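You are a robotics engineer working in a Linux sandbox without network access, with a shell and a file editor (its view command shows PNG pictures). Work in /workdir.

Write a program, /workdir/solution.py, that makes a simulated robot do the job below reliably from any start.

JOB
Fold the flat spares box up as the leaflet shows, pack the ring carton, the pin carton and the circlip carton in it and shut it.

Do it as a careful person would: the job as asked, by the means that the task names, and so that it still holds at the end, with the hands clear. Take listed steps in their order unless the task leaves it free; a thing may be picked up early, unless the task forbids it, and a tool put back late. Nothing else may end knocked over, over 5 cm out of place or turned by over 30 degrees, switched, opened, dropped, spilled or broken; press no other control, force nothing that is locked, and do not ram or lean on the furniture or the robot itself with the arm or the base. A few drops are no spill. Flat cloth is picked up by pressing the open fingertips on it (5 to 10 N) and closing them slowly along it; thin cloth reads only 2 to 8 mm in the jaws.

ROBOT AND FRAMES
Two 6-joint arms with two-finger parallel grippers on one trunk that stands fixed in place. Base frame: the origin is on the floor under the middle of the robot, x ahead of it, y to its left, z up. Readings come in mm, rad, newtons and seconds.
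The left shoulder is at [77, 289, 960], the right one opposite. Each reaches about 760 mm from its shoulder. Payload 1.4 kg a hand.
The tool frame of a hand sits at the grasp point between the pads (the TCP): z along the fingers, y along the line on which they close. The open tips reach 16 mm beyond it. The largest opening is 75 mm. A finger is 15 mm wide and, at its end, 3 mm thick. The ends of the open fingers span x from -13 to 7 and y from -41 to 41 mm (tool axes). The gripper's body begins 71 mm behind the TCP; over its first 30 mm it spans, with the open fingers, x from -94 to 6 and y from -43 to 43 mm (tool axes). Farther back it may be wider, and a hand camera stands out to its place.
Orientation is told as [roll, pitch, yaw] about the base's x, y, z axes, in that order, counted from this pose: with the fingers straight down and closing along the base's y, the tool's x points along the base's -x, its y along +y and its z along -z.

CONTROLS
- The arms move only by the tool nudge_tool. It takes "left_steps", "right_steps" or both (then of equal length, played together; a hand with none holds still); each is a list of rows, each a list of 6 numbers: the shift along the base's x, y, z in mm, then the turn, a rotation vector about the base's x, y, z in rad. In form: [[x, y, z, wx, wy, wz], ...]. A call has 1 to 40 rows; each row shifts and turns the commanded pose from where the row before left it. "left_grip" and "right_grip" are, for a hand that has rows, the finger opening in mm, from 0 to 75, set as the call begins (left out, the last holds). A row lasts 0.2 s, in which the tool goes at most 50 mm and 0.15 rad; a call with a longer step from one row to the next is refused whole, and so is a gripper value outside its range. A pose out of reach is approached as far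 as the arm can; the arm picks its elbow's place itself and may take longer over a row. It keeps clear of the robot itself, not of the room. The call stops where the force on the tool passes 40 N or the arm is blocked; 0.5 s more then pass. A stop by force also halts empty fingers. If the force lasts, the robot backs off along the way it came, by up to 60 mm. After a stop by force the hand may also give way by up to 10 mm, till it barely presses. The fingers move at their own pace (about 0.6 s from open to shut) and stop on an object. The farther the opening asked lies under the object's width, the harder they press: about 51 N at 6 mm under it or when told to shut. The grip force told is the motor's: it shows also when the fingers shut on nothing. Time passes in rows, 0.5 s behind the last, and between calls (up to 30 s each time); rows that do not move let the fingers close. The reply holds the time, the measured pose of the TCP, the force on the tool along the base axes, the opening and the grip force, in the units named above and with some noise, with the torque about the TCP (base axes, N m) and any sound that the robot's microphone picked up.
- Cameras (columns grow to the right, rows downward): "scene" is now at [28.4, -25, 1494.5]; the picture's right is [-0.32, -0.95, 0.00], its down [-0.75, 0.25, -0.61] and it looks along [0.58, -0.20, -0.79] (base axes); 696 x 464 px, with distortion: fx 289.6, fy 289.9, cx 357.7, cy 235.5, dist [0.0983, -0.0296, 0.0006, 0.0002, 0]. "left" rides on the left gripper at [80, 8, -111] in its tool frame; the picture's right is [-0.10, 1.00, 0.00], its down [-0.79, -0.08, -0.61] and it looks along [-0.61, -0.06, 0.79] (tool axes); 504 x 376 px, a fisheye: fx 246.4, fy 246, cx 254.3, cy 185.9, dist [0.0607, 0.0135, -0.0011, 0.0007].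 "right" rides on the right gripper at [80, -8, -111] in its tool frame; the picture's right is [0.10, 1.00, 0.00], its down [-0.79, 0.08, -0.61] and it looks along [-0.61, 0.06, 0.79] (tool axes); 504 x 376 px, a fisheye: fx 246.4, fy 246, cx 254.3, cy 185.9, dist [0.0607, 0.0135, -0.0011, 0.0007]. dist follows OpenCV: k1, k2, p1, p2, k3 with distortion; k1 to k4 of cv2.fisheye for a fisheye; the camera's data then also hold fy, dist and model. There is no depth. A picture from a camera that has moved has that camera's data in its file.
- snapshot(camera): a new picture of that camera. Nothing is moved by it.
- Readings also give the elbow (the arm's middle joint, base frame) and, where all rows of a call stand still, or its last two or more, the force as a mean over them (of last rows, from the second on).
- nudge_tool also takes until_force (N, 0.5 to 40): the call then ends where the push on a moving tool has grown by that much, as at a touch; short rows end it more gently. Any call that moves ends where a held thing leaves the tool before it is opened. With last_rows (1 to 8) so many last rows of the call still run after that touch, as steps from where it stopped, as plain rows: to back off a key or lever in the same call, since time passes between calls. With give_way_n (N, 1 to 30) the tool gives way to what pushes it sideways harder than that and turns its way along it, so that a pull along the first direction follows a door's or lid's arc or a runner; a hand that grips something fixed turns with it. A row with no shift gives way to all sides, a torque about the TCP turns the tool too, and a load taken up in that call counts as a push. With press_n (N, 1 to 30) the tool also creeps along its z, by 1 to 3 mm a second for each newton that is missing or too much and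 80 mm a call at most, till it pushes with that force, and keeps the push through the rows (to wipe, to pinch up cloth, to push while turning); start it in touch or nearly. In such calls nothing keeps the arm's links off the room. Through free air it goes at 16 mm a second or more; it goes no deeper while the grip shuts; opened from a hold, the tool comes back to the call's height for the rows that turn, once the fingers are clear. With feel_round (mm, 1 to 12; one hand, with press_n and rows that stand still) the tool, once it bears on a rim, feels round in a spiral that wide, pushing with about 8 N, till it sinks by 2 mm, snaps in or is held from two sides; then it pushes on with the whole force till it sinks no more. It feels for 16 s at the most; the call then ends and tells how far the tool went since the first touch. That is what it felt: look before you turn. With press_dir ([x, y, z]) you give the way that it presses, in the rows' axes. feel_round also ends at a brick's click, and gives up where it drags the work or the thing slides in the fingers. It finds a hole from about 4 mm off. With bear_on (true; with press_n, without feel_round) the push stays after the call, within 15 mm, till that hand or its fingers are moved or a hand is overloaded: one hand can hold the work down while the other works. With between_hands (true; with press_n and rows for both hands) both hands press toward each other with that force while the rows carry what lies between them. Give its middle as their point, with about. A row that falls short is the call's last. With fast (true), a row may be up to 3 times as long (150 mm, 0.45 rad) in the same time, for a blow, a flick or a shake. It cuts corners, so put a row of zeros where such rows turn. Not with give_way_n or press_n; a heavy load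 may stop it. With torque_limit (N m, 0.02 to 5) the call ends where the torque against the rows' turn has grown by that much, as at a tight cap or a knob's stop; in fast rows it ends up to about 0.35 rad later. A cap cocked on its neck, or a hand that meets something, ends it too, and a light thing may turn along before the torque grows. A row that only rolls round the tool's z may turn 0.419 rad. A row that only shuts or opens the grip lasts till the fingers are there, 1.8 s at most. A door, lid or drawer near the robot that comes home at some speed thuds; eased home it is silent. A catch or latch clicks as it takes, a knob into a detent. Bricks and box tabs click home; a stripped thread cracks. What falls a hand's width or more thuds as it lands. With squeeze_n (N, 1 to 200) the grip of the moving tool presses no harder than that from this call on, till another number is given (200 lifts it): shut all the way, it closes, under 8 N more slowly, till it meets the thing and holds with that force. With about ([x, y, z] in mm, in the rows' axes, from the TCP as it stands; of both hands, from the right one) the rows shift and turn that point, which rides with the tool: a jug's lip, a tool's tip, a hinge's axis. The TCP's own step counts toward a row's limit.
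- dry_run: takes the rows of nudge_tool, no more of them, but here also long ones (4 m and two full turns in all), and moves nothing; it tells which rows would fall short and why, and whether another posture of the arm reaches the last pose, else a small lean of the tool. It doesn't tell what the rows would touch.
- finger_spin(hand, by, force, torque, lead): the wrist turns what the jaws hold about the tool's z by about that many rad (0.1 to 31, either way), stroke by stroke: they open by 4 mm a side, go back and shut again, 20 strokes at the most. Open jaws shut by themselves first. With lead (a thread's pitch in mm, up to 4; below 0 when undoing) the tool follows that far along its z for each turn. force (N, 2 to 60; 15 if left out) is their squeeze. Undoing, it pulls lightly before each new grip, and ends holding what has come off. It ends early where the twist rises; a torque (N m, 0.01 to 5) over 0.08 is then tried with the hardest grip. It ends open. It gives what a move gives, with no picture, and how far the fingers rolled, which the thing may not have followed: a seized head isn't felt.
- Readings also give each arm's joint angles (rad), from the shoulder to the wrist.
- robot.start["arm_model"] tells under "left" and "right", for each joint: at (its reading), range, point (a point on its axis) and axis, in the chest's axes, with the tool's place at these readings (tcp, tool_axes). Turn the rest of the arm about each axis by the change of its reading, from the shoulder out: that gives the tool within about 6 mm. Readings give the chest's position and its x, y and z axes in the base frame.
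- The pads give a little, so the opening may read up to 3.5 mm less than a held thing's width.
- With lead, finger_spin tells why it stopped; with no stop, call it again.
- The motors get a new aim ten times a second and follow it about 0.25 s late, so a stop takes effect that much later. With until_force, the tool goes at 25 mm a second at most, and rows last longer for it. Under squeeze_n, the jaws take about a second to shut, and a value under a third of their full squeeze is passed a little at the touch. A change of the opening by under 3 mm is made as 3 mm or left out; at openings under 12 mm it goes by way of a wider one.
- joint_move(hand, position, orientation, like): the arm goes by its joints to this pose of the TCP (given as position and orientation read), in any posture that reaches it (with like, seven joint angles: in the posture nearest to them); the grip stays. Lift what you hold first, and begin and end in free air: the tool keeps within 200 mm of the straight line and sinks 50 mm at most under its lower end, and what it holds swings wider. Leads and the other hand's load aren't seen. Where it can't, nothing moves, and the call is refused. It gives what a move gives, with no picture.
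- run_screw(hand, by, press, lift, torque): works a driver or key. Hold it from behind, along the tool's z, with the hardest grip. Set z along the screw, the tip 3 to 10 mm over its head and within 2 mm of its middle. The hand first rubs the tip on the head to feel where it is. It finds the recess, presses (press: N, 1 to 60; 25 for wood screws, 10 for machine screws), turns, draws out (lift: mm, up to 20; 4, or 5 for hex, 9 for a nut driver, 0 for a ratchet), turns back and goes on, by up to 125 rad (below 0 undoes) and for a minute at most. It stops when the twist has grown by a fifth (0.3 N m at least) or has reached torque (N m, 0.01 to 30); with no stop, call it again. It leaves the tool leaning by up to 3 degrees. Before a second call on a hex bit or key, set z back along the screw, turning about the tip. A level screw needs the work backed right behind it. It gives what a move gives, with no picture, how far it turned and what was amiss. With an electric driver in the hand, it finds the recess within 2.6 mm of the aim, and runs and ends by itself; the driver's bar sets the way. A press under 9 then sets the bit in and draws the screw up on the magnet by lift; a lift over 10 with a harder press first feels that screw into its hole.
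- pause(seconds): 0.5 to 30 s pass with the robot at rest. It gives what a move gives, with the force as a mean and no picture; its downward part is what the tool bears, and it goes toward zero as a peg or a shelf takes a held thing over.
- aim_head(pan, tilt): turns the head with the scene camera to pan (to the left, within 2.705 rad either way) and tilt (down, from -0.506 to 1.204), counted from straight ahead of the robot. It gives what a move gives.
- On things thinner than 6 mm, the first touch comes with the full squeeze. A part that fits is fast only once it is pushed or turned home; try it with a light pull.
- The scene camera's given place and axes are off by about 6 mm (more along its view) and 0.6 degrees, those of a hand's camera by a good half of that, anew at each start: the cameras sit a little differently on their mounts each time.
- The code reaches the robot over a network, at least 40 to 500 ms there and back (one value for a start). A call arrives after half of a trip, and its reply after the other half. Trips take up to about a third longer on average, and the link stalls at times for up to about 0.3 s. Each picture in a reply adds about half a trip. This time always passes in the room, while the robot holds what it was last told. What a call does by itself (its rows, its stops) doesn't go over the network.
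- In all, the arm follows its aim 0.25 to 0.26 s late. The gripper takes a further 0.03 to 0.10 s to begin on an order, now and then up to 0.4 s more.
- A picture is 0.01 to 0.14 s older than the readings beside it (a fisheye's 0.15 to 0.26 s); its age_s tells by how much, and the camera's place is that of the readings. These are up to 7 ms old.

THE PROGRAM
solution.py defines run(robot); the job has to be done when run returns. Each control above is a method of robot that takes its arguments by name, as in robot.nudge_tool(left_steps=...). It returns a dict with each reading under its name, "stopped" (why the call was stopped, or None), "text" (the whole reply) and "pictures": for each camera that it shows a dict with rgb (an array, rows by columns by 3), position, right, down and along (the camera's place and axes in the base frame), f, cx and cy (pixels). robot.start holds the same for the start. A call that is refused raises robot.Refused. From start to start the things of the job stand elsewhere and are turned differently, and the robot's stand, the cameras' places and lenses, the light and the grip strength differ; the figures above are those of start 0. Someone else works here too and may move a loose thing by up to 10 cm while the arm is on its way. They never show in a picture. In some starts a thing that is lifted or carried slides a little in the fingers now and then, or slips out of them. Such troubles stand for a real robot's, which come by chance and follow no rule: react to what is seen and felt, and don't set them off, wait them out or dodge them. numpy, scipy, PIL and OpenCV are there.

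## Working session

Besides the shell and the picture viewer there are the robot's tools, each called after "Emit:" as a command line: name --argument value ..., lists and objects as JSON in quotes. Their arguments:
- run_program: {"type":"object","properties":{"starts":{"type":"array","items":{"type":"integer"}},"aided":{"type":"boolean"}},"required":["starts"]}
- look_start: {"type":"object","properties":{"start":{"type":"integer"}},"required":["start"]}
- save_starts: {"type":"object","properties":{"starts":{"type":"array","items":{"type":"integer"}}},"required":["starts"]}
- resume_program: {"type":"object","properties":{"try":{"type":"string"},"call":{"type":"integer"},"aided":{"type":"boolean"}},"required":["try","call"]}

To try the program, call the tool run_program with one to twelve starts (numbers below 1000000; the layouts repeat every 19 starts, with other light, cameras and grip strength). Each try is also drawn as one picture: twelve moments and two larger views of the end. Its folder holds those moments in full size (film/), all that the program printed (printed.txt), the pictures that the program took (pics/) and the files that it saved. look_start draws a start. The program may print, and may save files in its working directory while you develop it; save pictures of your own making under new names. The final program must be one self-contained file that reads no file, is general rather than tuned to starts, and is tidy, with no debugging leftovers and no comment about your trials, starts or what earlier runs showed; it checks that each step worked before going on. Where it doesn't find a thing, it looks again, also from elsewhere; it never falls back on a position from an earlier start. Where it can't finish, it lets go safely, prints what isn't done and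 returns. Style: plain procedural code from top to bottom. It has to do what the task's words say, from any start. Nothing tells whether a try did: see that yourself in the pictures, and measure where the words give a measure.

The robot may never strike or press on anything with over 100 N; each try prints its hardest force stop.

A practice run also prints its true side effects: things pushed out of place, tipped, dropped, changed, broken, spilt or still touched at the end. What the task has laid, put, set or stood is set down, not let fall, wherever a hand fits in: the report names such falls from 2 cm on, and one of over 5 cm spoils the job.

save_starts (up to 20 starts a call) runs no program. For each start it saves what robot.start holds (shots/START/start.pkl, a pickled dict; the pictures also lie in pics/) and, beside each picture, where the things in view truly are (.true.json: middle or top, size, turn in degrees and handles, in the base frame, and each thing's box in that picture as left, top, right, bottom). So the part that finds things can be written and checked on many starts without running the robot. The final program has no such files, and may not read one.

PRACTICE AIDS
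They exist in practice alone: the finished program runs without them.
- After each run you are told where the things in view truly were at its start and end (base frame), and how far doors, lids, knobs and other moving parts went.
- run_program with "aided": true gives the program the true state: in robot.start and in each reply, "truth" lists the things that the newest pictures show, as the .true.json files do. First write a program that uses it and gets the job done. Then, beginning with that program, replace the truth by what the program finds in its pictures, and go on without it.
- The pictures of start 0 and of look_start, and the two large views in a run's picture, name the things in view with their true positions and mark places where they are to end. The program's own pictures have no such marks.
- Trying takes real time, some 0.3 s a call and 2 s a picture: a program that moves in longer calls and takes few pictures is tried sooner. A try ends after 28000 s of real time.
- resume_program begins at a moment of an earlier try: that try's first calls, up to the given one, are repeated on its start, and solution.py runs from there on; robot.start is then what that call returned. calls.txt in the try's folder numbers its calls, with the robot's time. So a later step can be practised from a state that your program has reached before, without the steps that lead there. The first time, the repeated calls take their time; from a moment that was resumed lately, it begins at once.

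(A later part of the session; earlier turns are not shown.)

```bash
cd /workdir && cat src/a_base.py src/b_state.py
```

```text
"""Folds a flat mailer box, packs three cartons in it and shuts it.

Lengths are in mm and angles in rad unless a name says otherwise. A pose is a
pair (position, rotation matrix) in the robot's base frame. The box frame has
its origin in the middle of the floor panel, u along the creases of the front
and back walls, v toward the lid and w up.
"""
from types import SimpleNamespace

import cv2
import numpy as np
from scipy.spatial.transform import Rotation

HANDS = ("left", "right")
OTHER = {"left": "right", "right": "left"}
EX, EY, EZ = np.eye(3)
DOWN = np.diag([-1.0, 1.0, -1.0])
DEG = np.pi / 180


class Failed(Exception):
    """A step of the job could not be done."""


# ---------------------------------------------------------------- geometry

def unit(v):
    v = np.asarray(v, float)
    return v / np.maximum(np.linalg.norm(v, axis=-1, keepdims=True), 1e-12)


def turn(rotvec):
    return Rotation.from_rotvec(rotvec).as_matrix()


def turn_between(start, end):
    return Rotation.from_matrix(end @ np.swapaxes(start, -1, -2)).as_rotvec()


def spin(axis, angle):
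    """Rotation matrices about base axis 0, 1 or 2."""
    angle = np.asarray(angle, float)
    i, j = (axis + 1) % 3, (axis + 2) % 3
    m = np.zeros(angle.shape + (3, 3))
    m[..., axis, axis] = 1
    m[..., i, i] = m[..., j, j] = np.cos(angle)
    m[..., j, i] = np.sin(angle)
    m[..., i, j] = -np.sin(angle)
    return m


def place(pose, points):
    return np.asarray(points, float) @ pose[1].T + pose[0]


def local(pose, points):
    return (np.asarray(points, float) - pose[0]) @ pose[1]


def wrap(angle):
    return (angle + np.pi) % (2 * np.pi) - np.pi


def project(lens, pose, points):
    """Pixels of base-frame points for a camera at pose."""
    q = local(pose, points)
    d = lens["dist"]
    if lens["model"] == "fisheye":
        r = np.hypot(q[..., 0], q[..., 1])
        angle = np.minimum(np.arctan2(r, q[..., 2]), 1.9)
        t = angle ** 2
        scale = angle * (1 + t * (d[0] + t * (d[1] + t * (d[2] + t * d[3])))) / np.maximum(r, 1e-9)
        x, y = q[..., 0] * scale, q[..., 1] * scale
    else:
        depth = np.maximum(q[..., 2], 1.0)
        a, b = q[..., 0] / depth, q[..., 1] / depth
        t = np.minimum(a * a + b * b, 3.0)
        k = 1 + t * (d[0] + t * (d[1] + t * d[4]))
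        x = a * k + 2 * d[2] * a * b + d[3] * (t + 2 * a * a)
        y = b * k + 2 * d[3] * a * b + d[2] * (t + 2 * b * b)
    return np.stack([lens["f"] * x + lens["cx"], lens["fy"] * y + lens["cy"]], -1)


def told_pose(picture):
    u, _, vt = np.linalg.svd(np.array([picture[k] for k in ("right", "down", "along")], float).T)
    return np.array(picture["position"], float), u @ vt


# ---------------------------------------------------------------- the arms

ARM_BASE = {"left": np.array([60.0, 300.0, 960.0]), "right": np.array([60.0, -300.0, 960.0])}
SHOULDER, UPPER_ARM, WRIST_DROP = 20.0, 264.0, 74.0
FOREARM = np.array([245.0, 0.0, 60.0])
WRIST_IN_TOOL = np.array([-44.0, 0.0, -166.3])
JOINT_LOW = np.array([-2.5, -1.536, 0.035, -1.536, -1.536, -2.059])
JOINT_HIGH = np.array([2.5, 2.059, 3.054, 1.536, 1.536, 2.059])
LINK_MASS = np.array([1.3, 0.95, 0.45, 0.4, 0.75])


def chain(hand, q):
    """Tool position and rotation, and a point on and the axis of each joint."""
    q = np.asarray(q, float)
    yaw = spin(2, q[..., 0])
    fore = q[..., 1] + q[..., 2] - np.pi / 2
    pitch = yaw @ spin(1, fore + q[..., 3] - np.pi / 2)
    side = pitch @ spin(0, q[..., 4])
    rot = side @ spin(2, q[..., 5]) @ DOWN
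    shoulder = ARM_BASE[hand] + yaw[..., 0] * SHOULDER
    elbow = shoulder + (yaw @ spin(1, q[..., 1]))[..., 2] * UPPER_ARM
    knuckle = elbow + yaw @ spin(1, fore) @ FOREARM
    wrist = knuckle - pitch[..., 2] * WRIST_DROP
    points = np.stack([ARM_BASE[hand] + 0 * wrist, shoulder, elbow, knuckle, wrist, wrist], -2)
    axes = np.stack([yaw[..., 2], yaw[..., 1], yaw[..., 1], yaw[..., 1], pitch[..., 0], side[..., 2]], -2)
    return wrist - rot @ WRIST_IN_TOOL, rot, points, axes


def solve_joints(hand, position, rot):
    """Joint angles for tool poses, and how far (rad) they stay inside their ranges."""
    wrist = position + rot @ WRIST_IN_TOOL - ARM_BASE[hand]
    q0 = np.arctan2(wrist[..., 1], wrist[..., 0])
    m = spin(2, -q0) @ rot @ DOWN
    q4 = -np.arcsin(np.clip(m[..., 1, 2], -1, 1))
    pitch = np.arctan2(m[..., 0, 2], m[..., 2, 2])
    q5 = np.arctan2(m[..., 1, 0], m[..., 1, 1])
    r = np.hypot(wrist[..., 0], wrist[..., 1]) - SHOULDER + WRIST_DROP * np.sin(pitch)
    z = wrist[..., 2] + WRIST_DROP * np.cos(pitch)
    fore = np.linalg.norm(FOREARM)
    cos_bend = (r * r + z * z - UPPER_ARM ** 2 - fore ** 2) / (2 * UPPER_ARM * fore)
    bend = np.arccos(np.clip(cos_bend, -1, 1))
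    q1 = np.arctan2(r, z) - np.arctan2(fore * np.sin(bend), UPPER_ARM + fore * np.cos(bend))
    q2 = bend + np.arctan2(FOREARM[2], FOREARM[0])
    q = np.stack([q0, q1, q2, pitch - q1 - q2 + np.pi, q4, q5], -1)
    room = np.minimum(q - JOINT_LOW, JOINT_HIGH - q).min(-1)
    return q, np.minimum(room, bend - 0.2 - np.maximum(cos_bend - 1, 0) * 3)


def gravity_load(hand, q):
    """Rough torque (N m) of the arm's weight about each joint."""
    tool, _, points, axes = chain(hand, q)
    ends = np.concatenate([points[..., 1:5, :], (0.75 * points[..., 5, :] + 0.25 * tool)[..., None, :],
                           (0.45 * points[..., 5, :] + 0.55 * tool)[..., None, :]], -2)
    middles = (ends[..., :-1, :] + ends[..., 1:, :]) / 2
    lever = middles[..., None, :, :] - points[..., :, None, :]
    carried = np.arange(1, 6)[None, :] >= np.arange(6)[:, None]
    moment = (lever * (carried * LINK_MASS)[..., None]).sum(-2)
    return -9.81e-3 * (moment[..., 1] * axes[..., 0] - moment[..., 0] * axes[..., 1])


def twist_matrix(points, axes, at):
    """Shift and turn of the point at for a unit turn about each axis."""
    return np.vstack([np.cross(axes, at - points).T, axes.T])


# The hand, in tool axes. A finger is a claw: rows give z, its x from and to, and its thickness.
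FINGER = np.array([[16, -5, 6, 2.5], [8, -11, 6.7, 3.5], [0, -18, 7.3, 6], [-10, -27, 8, 8.5], [-22, -37, 9, 12],
                   [-40, -55, 10.5, 19], [-50, -75, 11.5, 24], [-62, -94, 12, 25]])
TIP = np.array([0.5, 0.0, 16.0])


def finger_points(opening, side):
    z = np.array([16, 12, 8, 4, 0, -5, -10, -16, -22, -28, -34, -40, -45, -50, -56, -62.0])
    back, front, thick = (np.interp(-z, -FINGER[:, 0], FINGER[:, k]) for k in (1, 2, 3))
    return np.array([[x, side * (opening / 2 + y), z[i]] for i in range(len(z))
                     for x in np.linspace(back[i], front[i], 2 + int((front[i] - back[i]) / 25))
                     for y in (0, thick[i])])


def grid_points(xs, ys, zs):
    return np.stack(np.meshgrid(xs, ys, zs), -1).reshape(-1, 3).astype(float)


PALM = grid_points(np.linspace(-94, 15, 5), np.linspace(-48, 48, 5), [-63, -92])
BARREL = np.array([[-44 + 32 * np.cos(a), 32 * np.sin(a), z]
                   for a in np.arange(8) * np.pi / 4 for z in (-120, -160, -195)])
CAMERA_BODY = np.vstack([grid_points([68, 108], [-25, 25], [-102, -142]), grid_points([15, 40], [-6, 6], [-120])])


def hand_parts(opening):
    return [finger_points(opening, 1), finger_points(opening, -1), PALM, BARREL, CAMERA_BODY]


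# ---------------------------------------------------------------- the box

HALF_CARD = 1.5
WALL_U, WALL_V, WALL_H = 96.5, 71.5, 48.1


def mirrored(half):
    return half + [(-u, v) for u, v in half[::-1]]


def box_panels():
    """Name, parent, a point of its crease, the way it extends from there, and its flat outline."""
    panels = [("floor", None, (0, 0), (0, 0), mirrored([(96.5, -71.5), (96.5, 71.5)]))]
    for s, tag in ((-1, "-"), (1, "+")):
        side = [(96.5, -68.3), (144.6, -68.3), (144.6, 68.3), (96.5, 68.3)]
        front = [(99.8, -68.3), (99.8, -126.8), (132, -126.8), (142.7, -107), (142.7, -68.3)]
        back = [(99.8, 68.3), (142.4, 68.3), (142.4, 105), (132.2, 124), (99.8, 124)]
        panels += [("side" + tag, "floor", (s * 96.5, 0), (s, 0), [(s * u, v) for u, v in side]),
                   ("front ear" + tag, "side" + tag, (0, -68.3), (0, -1), [(s * u, v) for u, v in front]),
                   ("back ear" + tag, "side" + tag, (0, 68.3), (0, 1), [(s * u, v) for u, v in back])]
    panels += [("front", "floor", (0, -71.5), (0, -1), mirrored([(97.8, -119.6), (97.8, -71.5)])),
               ("rim", "front", (0, -119.6), (0, -1), mirrored([(94, -126.6), (94, -119.6)])),
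               ("inner", "rim", (0, -126.6), (0, -1), mirrored([(91, -170.6), (94, -126.6)])),
               ("back", "floor", (0, 71.5), (0, 1), mirrored([(96, 71.5), (96, 119.6)])),
               ("lid", "back", (0, 119.6), (0, 1), mirrored([(92, 119.6), (92, 252.6)])),
               ("flap", "lid", (0, 252.6), (0, 1), mirrored([(86, 252.6), (75.5, 292)]))]
    wing = [(92, 127), (104, 130.5), (112, 138.3), (122, 152.3), (131.4, 171), (131.4, 231), (92, 245)]
    for s, tag in ((-1, "-"), (1, "+")):
        panels.append(("wing" + tag, "lid", (s * 92, 0), (s, 0), [(s * u, v) for u, v in wing]))
    names = [p[0] for p in panels]
    made = []
    for name, parent, point, way, outline in panels:
        corners = np.array(outline, float)
        ahead = np.roll(corners, -1, 0) - corners
        normals = unit(ahead[:, ::-1] * [1, -1])
        normals *= np.sign(((corners - corners.mean(0)) * normals).sum(1))[:, None]
        index = len(made)
        made.append(SimpleNamespace(
            name=name, parent=names.index(parent) if parent else -1, point=np.array([*point, 0.0]),
            way=np.array([*way, 0.0]), axis=np.cross([*way, 0.0], EZ), corners=corners, normals=normals,
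            limits=(corners * normals).sum(1),
            line=(made[names.index(parent)].line + [index]) if parent else []))
    return made


PANELS = box_panels()
INDEX = {p.name: i for i, p in enumerate(PANELS)}
TAG = {-1: "-", 1: "+"}
MOVED_BY = np.array([[k in p.line for k in range(1, len(PANELS))] for p in PANELS])


def panel_poses(box, folds):
    """Pose of every panel's flat coordinates; folds has the crease angle of each panel but the floor."""
    poses = [box]
    for panel, angle in zip(PANELS[1:], folds):
        rot = turn(panel.axis * angle)
        parent = poses[panel.parent]
        poses.append((place(parent, panel.point - rot @ panel.point), parent[1] @ rot))
    return poses


def outside(panel, flat_points):
    """How far points of a panel's plane lie outside its outline (below 0: inside)."""
    return (flat_points[..., :2] @ panel.normals.T - panel.limits).max(-1)


def panel_distance(panel, pose, points):
    q = local(pose, points)
    return np.hypot(np.maximum(outside(panel, q), 0), q[..., 2]) - HALF_CARD


def ray_depths(poses, eye, points, grow=0.0):
    """For each panel, where the rays from eye meet it, as a share of the way to points."""
    depths = np.full((len(PANELS), len(points)), np.inf)
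    for k, (panel, pose) in enumerate(zip(PANELS, poses)):
        start = local(pose, eye)
        way = (points - eye) @ pose[1]
        share = -start[2] / np.where(np.abs(way[:, 2]) < 1e-9, 1e-9, way[:, 2])
        hit = (share > 0) & (outside(panel, start + way * share[:, None]) < grow)
        depths[k, hit] = share[hit]
    return depths


def outline_samples(step=5.0):
    """Points on the panels' edges: panel, place, outward normal, and whether the edge is a crease."""
    rows = []
    for k, panel in enumerate(PANELS):
        for a, b, normal in zip(panel.corners, np.roll(panel.corners, -1, 0), panel.normals):
            length = np.linalg.norm(b - a)
            beyond = (a + b) / 2 + 0.5 * normal
            own = k > 0 and outside(PANELS[panel.parent], beyond) < 0
            if any(c.parent == k and outside(c, beyond) < 0 for c in PANELS) or length < 9:
                continue
            for s in np.linspace(3, length - 3, max(2, int(length / step))):
                p = a + (b - a) * s / length
                if panel.name == "inner" and normal[1] < -0.9:
                    if min(abs(abs(p[0]) - 35.5), abs(abs(p[0]) - 68.5)) < 3:
                        continue
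                    p = p - [0, 3.1 * (35.5 < abs(p[0]) < 68.5)]
                rows.append([k, *p, 0, *normal, 0, own])
    rows = np.array(rows)
    return SimpleNamespace(panel=rows[:, 0].astype(int), at=rows[:, 1:4], normal=rows[:, 4:7], crease=rows[:, 7] > 0)


EDGES = outline_samples()

# ---------------------------------------------------------------- what is known
# One Kalman filter holds the box's pose, its crease angles, the head camera's error and, for each
# arm, the errors that lie between its motors' readings and its true hand and camera.

BOX, FOLDS, HEAD = slice(0, 6), slice(6, 20), slice(20, 26)
JOINT_TERMS = 7
ARM_SPREAD = np.concatenate([
    [.015, .015, .015, .04, .04, .04], [.002, .002, .002, .003, .003, .003], [.008] * 6, [.008] * 6,
    [0, .001, .002, .01, .02, .02], [.002, .001, .001, .002, .002, .003], [0, 0, 0, .003, .003, .003],
    [3, 3, 3, .006, .006, .006], [2.5, 2.5, 2.5, .005, .005, .005]]) + 1e-6
ARM = {hand: slice(26 + i * len(ARM_SPREAD), 26 + (i + 1) * len(ARM_SPREAD)) for i, hand in enumerate(HANDS)}
HOME_JOINTS = np.array([0.0, 0.5, 1.6, 0.8, 0.0, 0.0])
TABLE_GUESS = 740.0
JOINT_LAG = np.array([.007, .006, .016, .016, .014, .013])
LAG_PER_LOAD = np.array([0, .0019, 0, .003, 0, 0])
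JOINT_STIFFNESS = np.array([80.0, 80.0, 80.0, 10.0, 10.0, 10.0])  # N m per rad between aim and reading
JOINT_FLEX = np.array([.0006, .0006, .0012, .008, .009, .009])     # rad per N m between reading and link


def told_tool(reply, hand):
    rot = Rotation.from_euler("xyz", reply[hand + "_orientation"]).as_matrix() @ DOWN
    return np.array(reply[hand + "_position"], float), rot


def new_job(robot):
    start = robot.start
    spread = np.concatenate([[1, 1, 15, 1e-4, 1e-4, 1e-2], [1e-3] * 14, [4, 4, 6, .008, .008, .008],
                             ARM_SPREAD, ARM_SPREAD])
    job = SimpleNamespace(robot=robot, x=np.zeros(len(spread)), cov=np.diag(spread ** 2), arms={}, reply=start,
                          obstacles={}, leaflet=(EX, 2000.0), random=np.random.default_rng(0), variety=0.0)
    job.x[2] = TABLE_GUESS + HALF_CARD
    for hand in HANDS:
        tool = told_tool(start, hand)
        camera = told_pose(start["pictures"][hand])
        q = solve_joints(hand, *tool)[0]
        job.arms[hand] = SimpleNamespace(
            q=q, aim=q.copy(), way=np.zeros(6), opening=start[hand + "_grip_width"], lost=0.001,
            mount=(local(tool, camera[0]), tool[1].T @ camera[1]), lag_scale=np.ones(6), holds=None)
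    return job


def box_pose(x):
    return x[:3].copy(), spin(2, x[5]) @ spin(1, x[4]) @ spin(0, x[3])


def fold(job, name):
    return job.x[FOLDS][INDEX[name] - 1]


def expect(job, name, angle, spread):
    """Tells the filter that a crease has been moved."""
    i = FOLDS.start + INDEX[name] - 1
    job.x[i] = angle
    job.cov[i, :] = job.cov[:, i] = 0
    job.cov[i, i] = spread ** 2


def loosen(job, shift=0.0, folds=0.0):
    """Tells the filter that the box may have slid and its creases may have crept."""
    i = np.array([0, 1, 5])
    job.cov[i, i] += (shift * np.array([1, 1, 1 / 120])) ** 2
    i = np.arange(FOLDS.start, FOLDS.stop)
    job.cov[i, i] += (folds * (job.x[FOLDS] > 3 * DEG)) ** 2


def joint_terms(hand, q, way):
    """What each joint's error is made of: a constant, a wandering rest, runout, sag and play."""
    load = gravity_load(hand, q)
    one = np.ones_like(load)
    return np.stack([one, one, np.sin(q - HOME_JOINTS), np.cos(q - HOME_JOINTS) - 1,
                     load - [0, 7, 5, 0.4, 0, 0], way * one, np.tanh(load / 0.05)], -2)


def arm_errors(job, hand):
    values = job.x[ARM[hand]].reshape(-1, 6)
    return values[:JOINT_TERMS], values[JOINT_TERMS], values[JOINT_TERMS + 1]


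def true_chain(job, hand, q, way):
    joints, foot, _ = arm_errors(job, hand)
    position, rot, points, axes = chain(hand, q + (joint_terms(hand, q, way) * joints).sum(-2))
    lean = (ARM_BASE[hand] + foot[:3], turn(foot[3:]))
    return (place(lean, position - ARM_BASE[hand]), lean[1] @ rot,
            place(lean, points - ARM_BASE[hand]), axes @ lean[1].T)


def joint_lag(job, hand, q):
    """How far each joint stays behind its aim through friction."""
    return (JOINT_LAG + LAG_PER_LOAD * np.abs(gravity_load(hand, q))) * job.arms[hand].lag_scale


def joint_strain(job, hand):
    """The torque (N m) with which each joint pushes, beyond what friction explains."""
    arm = job.arms[hand]
    lag = 1.2 * joint_lag(job, hand, arm.q)
    return JOINT_STIFFNESS * (arm.aim - arm.q - np.clip(arm.aim - arm.q, -lag, lag))


def tool_pose(job, hand):
    arm = job.arms[hand]
    return true_chain(job, hand, arm.q - JOINT_FLEX * joint_strain(job, hand), arm.way)[:2]


def tip_place(job, hand, tip=TIP):
    return place(tool_pose(job, hand), tip)


def motor_joints(job, hand, position, rot):
    """The joint readings at which the true hand has these poses, and their room to the joints' ends."""
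    joints, foot, _ = arm_errors(job, hand)
    lean = (ARM_BASE[hand] + foot[:3], turn(foot[3:]))
    true, room = solve_joints(hand, local(lean, position) + ARM_BASE[hand], lean[1].T @ rot)
    q = true - joints[0]
    q = true - (joint_terms(hand, q, 0.0) * joints).sum(-2)
    slack = np.minimum(np.minimum(q - JOINT_LOW, JOINT_HIGH - q).min(-1), q[..., 2] - 0.44)
    return q, np.where(room < -0.1, room, slack)


def camera_mount(job, hand):
    mount, error = job.arms[hand].mount, arm_errors(job, hand)[2]
    return mount[0] + error[:3], turn(error[3:]) @ mount[1]


def camera_state(job, name, picture):
    """The camera's true pose, and how a change of the filter's state shifts and turns it."""
    told = told_pose(picture)
    slope = np.zeros((6, len(job.x)))
    if name == "scene":
        error = job.x[HEAD]
        slope[:, HEAD] = np.kron(np.eye(2), told[1])
        return (place(told, error[:3]), told[1] @ turn(error[3:])), slope
    arm = job.arms[name]
    rot = told[1] @ arm.mount[1].T
    q = solve_joints(name, told[0] - rot @ arm.mount[0], rot)[0]
    position, rot, points, axes = true_chain(job, name, q, arm.way)
    mount = camera_mount(job, name)
    eye = place((position, rot), mount[0])
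    twist = twist_matrix(points, axes, eye)
    foot = np.hstack([np.eye(6)[:, :3], twist_matrix(ARM_BASE[name], np.eye(3), eye)])
    slope[:, ARM[name]] = np.hstack([twist * term for term in joint_terms(name, q, arm.way)]
                                    + [foot, np.kron(np.eye(2), rot)])
    return (eye, rot @ mount[1]), slope


def absorb(job, slope, prior, change, posterior):
    """Takes into the filter what a fit found out about the quantities slope @ state."""
    gain = np.linalg.solve(prior, slope @ job.cov).T
    job.x = job.x + gain @ change
    job.cov = job.cov - gain @ (prior - posterior) @ gain.T
    job.cov = (job.cov + job.cov.T) / 2


def take_reply(job, reply):
    job.reply = reply
    for hand in HANDS:
        arm = job.arms[hand]
        q = solve_joints(hand, *told_tool(reply, hand))[0]
        keep = np.exp(-np.linalg.norm(q - arm.q) ** 1.5 / 0.8)
        i = np.arange(6, 12) + ARM[hand].start
        job.x[i] *= keep
        job.cov[i, :] *= keep
        job.cov[:, i] *= keep
        job.cov[i, i] += (1 - keep ** 2) * ARM_SPREAD[6:12] ** 2
        arm.q, arm.opening = q, reply[hand + "_grip_width"]


def arm_shapes(job, hand):
    """Point clouds whose hulls cover the hand and the arm's links."""
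    arm = job.arms[hand]
    position, rot, points, axes = true_chain(job, hand, arm.q, arm.way)
    ball = unit(grid_points([-1, 0, 1], [-1, 0, 1], [-1, 0, 1]))
    links = [np.concatenate([a + (b - a) * s + ball * radius for s in np.linspace(0, 1, 4)])
             for a, b, radius in ((points[0] - [0, 0, 60], points[1], 60), (points[1], points[2], 58),
                                  (points[2], points[3], 62), (points[3], points[4], 62),
                                  (points[4], points[4] + 80 * axes[4], 38))]
    return [place((position, rot), part) for part in hand_parts(arm.opening)] + links
```

```bash
cd /workdir && cat src/d_motion.py src/e_survey.py src/z_dev.py dev/common.py
```

```text
# ---------------------------------------------------------------- moving

ROW_SHIFT, ROW_TURN = 46.0, 0.14
MOST_LEAD = 95.0  # how far the motors' aim may lie beyond the hand before the arm counts as blocked


def lead_joints(job, hand, path, offset=0.0):
    """Aims that make the joints follow path in spite of their friction, and the way each last went."""
    arm = job.arms[hand]
    lag = joint_lag(job, hand, path)
    play = arm_errors(job, hand)[0][5]
    before, way = arm.q + play * arm.way - JOINT_FLEX * joint_strain(job, hand), arm.way.copy()
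    aims = []
    for q, dead, push in zip(path, lag, offset + 0 * path):
        way = np.clip(way + (q - before) / 0.0015, -1, 1)
        aims.append(q + way * (dead - play) + push)
        before = q
    return np.array(aims), way


def rows_for(hand, aims):
    """Splits each step between aims so that no row is too long. Returns the number of rows for each step."""
    position, rot = chain(hand, aims)[:2]
    shift = np.linalg.norm(np.diff(position, axis=0), axis=1)
    angle = np.linalg.norm(turn_between(rot[:-1], rot[1:]), axis=1)
    return np.maximum(np.ceil(np.maximum(shift / ROW_SHIFT, angle / ROW_TURN) * 1.04), 1).astype(int)


def send(job, aims, grips=None, rest=0, **options):
    """Plays joint aims (the same number for each hand named). Returns why it stopped early, or None."""
    aims = {hand: np.vstack([job.arms[hand].aim, a, np.repeat(a[-1:], rest, 0)]) for hand, a in aims.items()}
    parts = np.max([rows_for(hand, a) for hand, a in aims.items()], 0)
    times = np.r_[0, np.concatenate([k + np.arange(1, n + 1) / n for k, n in enumerate(parts)])]
    aims = {hand: np.stack([np.interp(times, np.arange(len(a)), a[:, j]) for j in range(6)], 1)
            for hand, a in aims.items()}
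    for first in range(0, len(times) - 1, 40):
        call = dict(options)
        for hand, a in aims.items():
            position, rot = chain(hand, a[first:first + 41])[:2]
            rows = np.hstack([np.diff(position, axis=0), turn_between(rot[:-1], rot[1:])])
            call[hand + "_steps"] = rows.round(6).tolist()
            if first == 0 and grips and grips.get(hand) is not None:
                call[hand + "_grip"] = float(grips[hand])
            job.arms[hand].aim = a[first:first + 41][-1]
        reply = job.robot.nudge_tool(**call)
        take_reply(job, reply)
        if reply["stopped"] or "out of reach" in reply["text"]:
            for hand in aims:
                job.arms[hand].aim, job.arms[hand].lost = job.arms[hand].q.copy(), 0.03
            return reply["stopped"] or "out of reach"
    return None


def follow(job, paths, grips=None, rest=0, free=False, pushes=None, beside=None, **options):
    """Moves true hands through poses, one for each row. With free, nothing touches them at the end."""
    aims, ways, starts = dict(beside or {}), {}, {}
    for hand, (positions, rots) in paths.items():
        q, room = motor_joints(job, hand, positions, rots)
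        if room.min() < -0.03:
            raise Failed(f"the {hand} hand cannot reach where it is needed")
        offset = push_offset(hand, q, pushes[hand]) if pushes and hand in pushes else 0.0
        aims[hand], ways[hand] = lead_joints(job, hand, q, offset)
        lead = np.linalg.norm(chain(hand, aims[hand])[0] - chain(hand, q)[0], axis=1, keepdims=True)
        aims[hand] = aims[hand] - offset * np.maximum(1 - MOST_LEAD / lead, 0)
        aims[hand] = np.clip(aims[hand], JOINT_LOW + 0.005, JOINT_HIGH - 0.005)
        starts[hand] = np.vstack([job.arms[hand].q, q])
    stopped = send(job, aims, grips, rest, **options)
    for hand in paths:
        job.arms[hand].way = ways[hand]
        if free and not stopped:
            learn_lag(job, hand, starts[hand])
    return stopped


def learn_lag(job, hand, path):
    """After a free move, corrects the aim that the robot is thought to hold, by where the joints came to rest."""
    arm = job.arms[hand]
    went = np.array([(path[-1] - path[k]) * arm.way for k in range(max(len(path) - 4, 0), len(path) - 1)]).max(0)
    clear = went > 0.006 + 2 * (arm.lost > 0.01) * JOINT_LAG
    lag = joint_lag(job, hand, arm.q)
    miss = (arm.aim - arm.q - arm.way * lag) * clear
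    gain = arm.lost ** 2 / (arm.lost ** 2 + 0.003 ** 2)
    arm.aim = arm.aim - gain * miss
    arm.lag_scale = np.clip(arm.lag_scale + 0.08 * (1 - gain) * miss * arm.way / lag, 0.6, 1.6)
    arm.lost = np.hypot(np.sqrt(1 - gain * clear) * arm.lost, 0.0005)


def push_offset(hand, q, pushes):
    """How far beyond q the joints have to be aimed for the fingertips to press with these forces (N).

    Three more columns, if there are any, give a moment (N mm).
    """
    pushes = np.asarray(pushes, float)[..., None, :]
    position, rot, points, axes = chain(hand, q)
    torques = (np.cross(axes, (position + rot @ TIP)[..., None, :] - points) * pushes[..., :3]).sum(-1)
    if pushes.shape[-1] > 3:
        torques = torques + (axes * pushes[..., 3:]).sum(-1)
    return torques / 1000 * (1 / JOINT_STIFFNESS + JOINT_FLEX)


def line(start, end, step=25.0, tip=TIP, rows=None):
    """Poses from start (left out) to end that move the point tip along a straight line."""
    a, b = place(start, tip), place(end, tip)
    rotvec = turn_between(start[1], end[1])
    rows = rows or int(max(np.linalg.norm(b - a) / step, np.linalg.norm(rotvec) / min(step / 220, 0.11))) + 1
    share = np.arange(1, rows + 1)[:, None] / rows
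    rots = turn(share * rotvec) @ start[1]
    return a + share * (b - a) - rots @ tip, rots


def at_tip(point, rot, tip=TIP):
    return np.asarray(point, float) - rot @ tip, rot


def joined(*paths):
    return np.concatenate([p[0] for p in paths]), np.concatenate([p[1] for p in paths])


def settle(job, hand, pose, tip=TIP, within=1.2, tries=4):
    """Corrects a free hand till the point tip is where pose puts it."""
    for _ in range(tries):
        if np.linalg.norm(tip_place(job, hand, tip) - place(pose, tip)) < within:
            break
        follow(job, {hand: line(tool_pose(job, hand), pose, tip=tip, rows=1)}, free=True)


def slide(job, hand, pose, step=25.0, grip=None, tip=TIP, free=True, **options):
    return follow(job, {hand: line(tool_pose(job, hand), pose, step, tip)}, {hand: grip}, free=free, **options)


def swing(job, goals, grips=None, rest=0):
    """Moves hands by their joints to true poses."""
    ends = {hand: motor_joints(job, hand, *pose)[0] for hand, pose in goals.items()}
    rows = max(int(max(np.abs(q - job.arms[hand].q).max() / 0.11,
                       np.linalg.norm(goals[hand][0] - tool_pose(job, hand)[0]) / 38)) for hand, q in ends.items()) + 2
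    share = np.sin(np.arange(1, rows + 1)[:, None] / rows * 1.2) / np.sin(1.2)
    paths = {hand: true_chain(job, hand, job.arms[hand].q + share * (q - job.arms[hand].q), 0.0)[:2]
             for hand, q in ends.items()}
    return follow(job, paths, grips, rest, free=True)


def hand_rotation(heading, lean, lean_heading=None):
    """The fingers' tips lean toward lean_heading; upright, the camera looks toward heading."""
    lean_heading = heading if lean_heading is None else lean_heading
    return spin(2, lean_heading) @ spin(1, -np.asarray(lean)) @ spin(2, heading - np.asarray(lean_heading)) @ DOWN


def bearing(hand, point):
    return np.arctan2(point[1] - ARM_BASE[hand][1], point[0] - ARM_BASE[hand][0])


def park_pose(hand):
    side = np.sign(ARM_BASE[hand][1])
    return np.array([290.0, side * 450, 985.0]), hand_rotation(side * 0.55, 0.15)


# ---------------------------------------------------------------- finding the blank

def in_box(job, point):
    return place(box_pose(job.x), point)


def box_heading(job, way):
    """Base-frame heading of a level direction of the box frame."""
    return job.x[5] + np.arctan2(way[1], way[0])


def look(job, name):
    """Takes a picture and corrects the filter by the box's edges in it."""
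    view = new_view(job, name, take_picture(job, name))
    fit = fit_box(job, view)
    view.good = fit.count >= 25 and fit.share > 0.5
    if view.good:
        absorb_fit(job, fit)
    view.fit = fit
    return view


def aim_head(job, point):
    pan = np.arctan2(point[1], point[0])
    take_reply(job, job.robot.aim_head(pan=float(pan), tilt=1.0))


def locate_blank(job):
    swing(job, {hand: park_pose(hand) for hand in HANDS}, {hand: 75 for hand in HANDS})
    for pan in (0.2, -0.3, 0.7):
        aim_head(job, [1, np.tan(pan)])
        view = new_view(job, "scene", take_picture(job, "scene"))
        score, x, y, yaw = find_blank(job, view)
        if score < 0.5:
            continue
        job.x[[0, 1, 5]] = x, y, wrap(yaw)
        loosen(job, shift=12)
        fit = fit_box(job, view)
        if fit.share > 0.6:
            absorb_fit(job, fit)
            return
    raise Failed("the flat box was not found")


def view_pose(job, hand, target, distance, heading, lean, lean_heading):
    """The hand's pose from which its camera sees target just clear of the fingertips."""
    rot = hand_rotation(heading, lean, lean_heading)
    eye, axes = camera_mount(job, hand)
    return np.asarray(target) - rot @ (eye + distance * unit(axes @ [0, -0.2, 1])), rot


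def calibrate(job, hand):
    """Looks at the flat blank from several postures, which shows the arm's and the camera's errors."""
    middle = in_box(job, [0, 30, 0])
    toward = bearing(hand, middle)
    fingers = 0
    for twist, sideways, distance in ((0, 0, 300), (0.9, 0.3, 260), (-0.9, -0.3, 260), (0, 0, 235)):
        for lean in np.arange(0, 1.0, 0.1):
            tilt = np.hypot(lean, sideways)
            pose = view_pose(job, hand, middle, distance, toward + twist, tilt, toward + np.arctan2(sideways, lean))
            pose[0][2] = max(pose[0][2], job.x[2] + 75)
            if motor_joints(job, hand, *pose)[1] > 0.12:
                swing(job, {hand: pose}, rest=1)
                picture = take_picture(job, hand)
                if fingers < 2:
                    fingers += fit_fingers(job, hand, picture)
                fit = fit_box(job, new_view(job, hand, picture))
                if fit.share > 0.6:
                    absorb_fit(job, fit)
                break
    swing(job, {hand: park_pose(hand)})


def survey(job):
    locate_blank(job)
    for hand in HANDS:
        calibrate(job, hand)


# ---------------------------------------------------------------- DEV HARNESS
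import pickle, copy, base64, time, traceback
np.set_printoptions(precision=1, suppress=True, linewidth=200)
DEV = SimpleNamespace(calls=0, log=[], truth={}, views=[], npic=0)


_out = open('out.txt', 'w')
_print = print


def print(*a, **k):
    _print(*a, file=_out, flush=True)


class Proxy:
    def __init__(self, robot):
        self._r = robot
        self.start = robot.start
        self.Refused = robot.Refused

    def __getattr__(self, name):
        f = getattr(self._r, name)

        def call(**kw):
            DEV.calls += 1
            r = f(**kw)
            if name == 'snapshot':
                DEV.truth = {}
            for t in r.get('truth', []) or []:
                DEV.truth[t['name'].replace('flat spares box ', '')] = t
            DEV.log.append((DEV.calls, name, kw, {k: v for k, v in r.items() if k != 'pictures'}))
            if name != 'snapshot':
                extra = [l for l in r['text'].split('\n') if not l.startswith(('clock', 'left_', 'right_', 'chest', 'head pan', 'left joints', 'right joints', 'stops so far'))]
                if extra:
                    print('   [%d]' % DEV.calls, ' | '.join(extra)[:260])
            return r
        return call


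TRUE_NAMES = ['left side', 'left front ear', 'left back ear', 'right side', 'right front ear', 'right back ear', 'front wall', 'wall top', 'inner wall', 'back wall', 'lid', 'lid flap', 'left lid wing', 'right lid wing']
SHORT = ['s-', 'fe-', 'be-', 's+', 'fe+', 'be+', 'fr', 'rim', 'in', 'bk', 'lid', 'flp', 'w-', 'w+']


def frozen(job):
    return {k: copy.deepcopy(v) for k, v in vars(job).items() if k not in ('robot', 'reply')}


def show(job, label=''):
    t = DEV.truth
    s = '%4d %-14s' % (DEV.calls, label)
    s += ' box %.0f %.0f %.1f y%.1f' % (*job.x[:3], job.x[5] / DEG)
    if 'flat spares box' in t:
        b = t['flat spares box']
        s += ' (%.0f %.0f %.0f y%.0f t%.0f)' % (*b['centre'], b['yaw'], b['tilt'])
    for n, k, a in zip(TRUE_NAMES, SHORT, job.x[FOLDS] / DEG):
        tr = t.get(n, {}).get('now')
        if abs(a) > 1 or (tr and abs(tr) > 1):
            s += ' %s %.0f' % (k, a) + ('/%.0f' % tr if tr is not None else '')
    print(s)


_new_view = new_view


def new_view(job, name, picture):
    ok, buf = cv2.imencode('.png', picture['rgb'])
    DEV.views.append((DEV.calls, name, {k: v for k, v in picture.items() if k != 'rgb'}, buf, frozen(job), dict(DEV.truth)))
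    return _new_view(job, name, picture)


def ckpt(job, label):
    pickle.dump((DEV.calls, frozen(job)), open('ckpt_%s.pkl' % label, 'wb'))
    print('--- %s at call %d, clock %.0f' % (label, DEV.calls, job.reply.get('clock', 0)))


def dev_job(robot):
    robot = Proxy(robot)
    if RESUME is None:
        return new_job(robot), None
    label, blob = RESUME
    DEV.calls, state = pickle.loads(base64.b64decode(blob))
    return SimpleNamespace(robot=robot, reply=robot.start, **state), label


def run(robot):
    job, label = dev_job(robot)
    try:
        for name, step in DEV_STEPS:
            if label is not None and name != label:
                continue
            label = None
            ckpt(job, name)
            step(job)
        ckpt(job, 'end')
    except Exception:
        print(traceback.format_exc(limit=-4))
    finally:
        pickle.dump((DEV.log, DEV.views), open('log.pkl', 'wb'))
def tipbox(job,h,T=TIP): return local(box_pose(job.x),tip_place(job,h,T))
def tr(name): return DEV.truth.get(TRUE_NAMES[SHORT.index(name)],{}).get('now',np.nan)
def tb(): return DEV.truth['flat spares box']['centre']+[DEV.truth['flat spares box']['yaw'],DEV.truth['flat spares box']['tilt']]
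def wait(job,s): take_reply(job,job.robot.pause(seconds=s))
def cheat(job):
    for n,k in zip(TRUE_NAMES,PANELS[1:]):
        t=DEV.truth.get(n,{}).get('now')
        if t is not None: expect(job,k.name,t*DEG,1*DEG)
def trs(): return ' '.join('%s %.0f'%(k,tr(k)) for k in SHORT if abs(tr(k))>1.5 and k not in DEV.__dict__.get('quiet',()))+(' TILT %.0f'%tb()[4] if 'flat spares box' in DEV.truth and tb()[4]>1 else '')
def glance(job,hand):
    pic=take_picture(job,hand); cheat(job); loosen(job,2.5); v=new_view(job,hand,pic); fit=fit_box(job,v)
    if fit.count>=25 and fit.share>.5: absorb_fit(job,fit)
    cheat(job); b=tb() if 'flat spares box' in DEV.truth else [0]*5
    print('%4d %s %.2f/%d box %.0f %.0f %.1f y%.1f (%.0f %.0f y%.0f)'%(DEV.calls,hand[0],fit.share,fit.count,*job.x[:3],job.x[5]/DEG,b[0],b[1],b[3]),trs())
def describe(job,p):
    if p is None: print('   no plan'); return
    B=box_pose(job.x)[1]
    print('   plan',p.hand,'cost %.2f total %.2f'%(p.cost,p.total),'at',p.at,'z',(B.T@p.rot[:,2]*100).round(),'x',(B.T@p.rot[:,0]*100).round(),'hold',getattr(p,'spot',[0,0])[:2],(B.T@p.hold_rot[:,2]*100).round())
def known(job):
    job.leaflet=(unit([1,0,-.25]),unit([1,0,-.25])@[job.x[0]+250,0,740]); job.random=np.random.default_rng(0); job.variety=0
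    for c,n,kw,r in DEV.log+[(0,0,0,job.robot.start)]:
        for t in r.get('truth',[]) or []:
            if 'carton' in t['name'] and t['name'] not in job.obstacles: job.obstacles[t['name']]=(np.array(t['centre']),np.hypot(*t['size'][:2])/2)
def go(job,plan,p,f,rows=5,label=''):
    h=plan.hand; B=box_pose(job.x); here=tip_place(job,h,plan.tip); goal=in_box(job,p); f=B[1]@np.array(f,float)
    f0=getattr(plan,'f',f); s=np.linspace(0,1,rows+1)[1:,None]; F=f0+s*(f-f0); plan.f=f
    through(job,h,here+s*(goal-here),plan.rot,plan.tip,F,F)
    print('   ',label,'aim',np.array(p,float),'F',B[1].T@f,'at',tipbox(job,h,plan.tip),trs())
def snap(job,*names):
    for n in names: take_picture(job,n)
```

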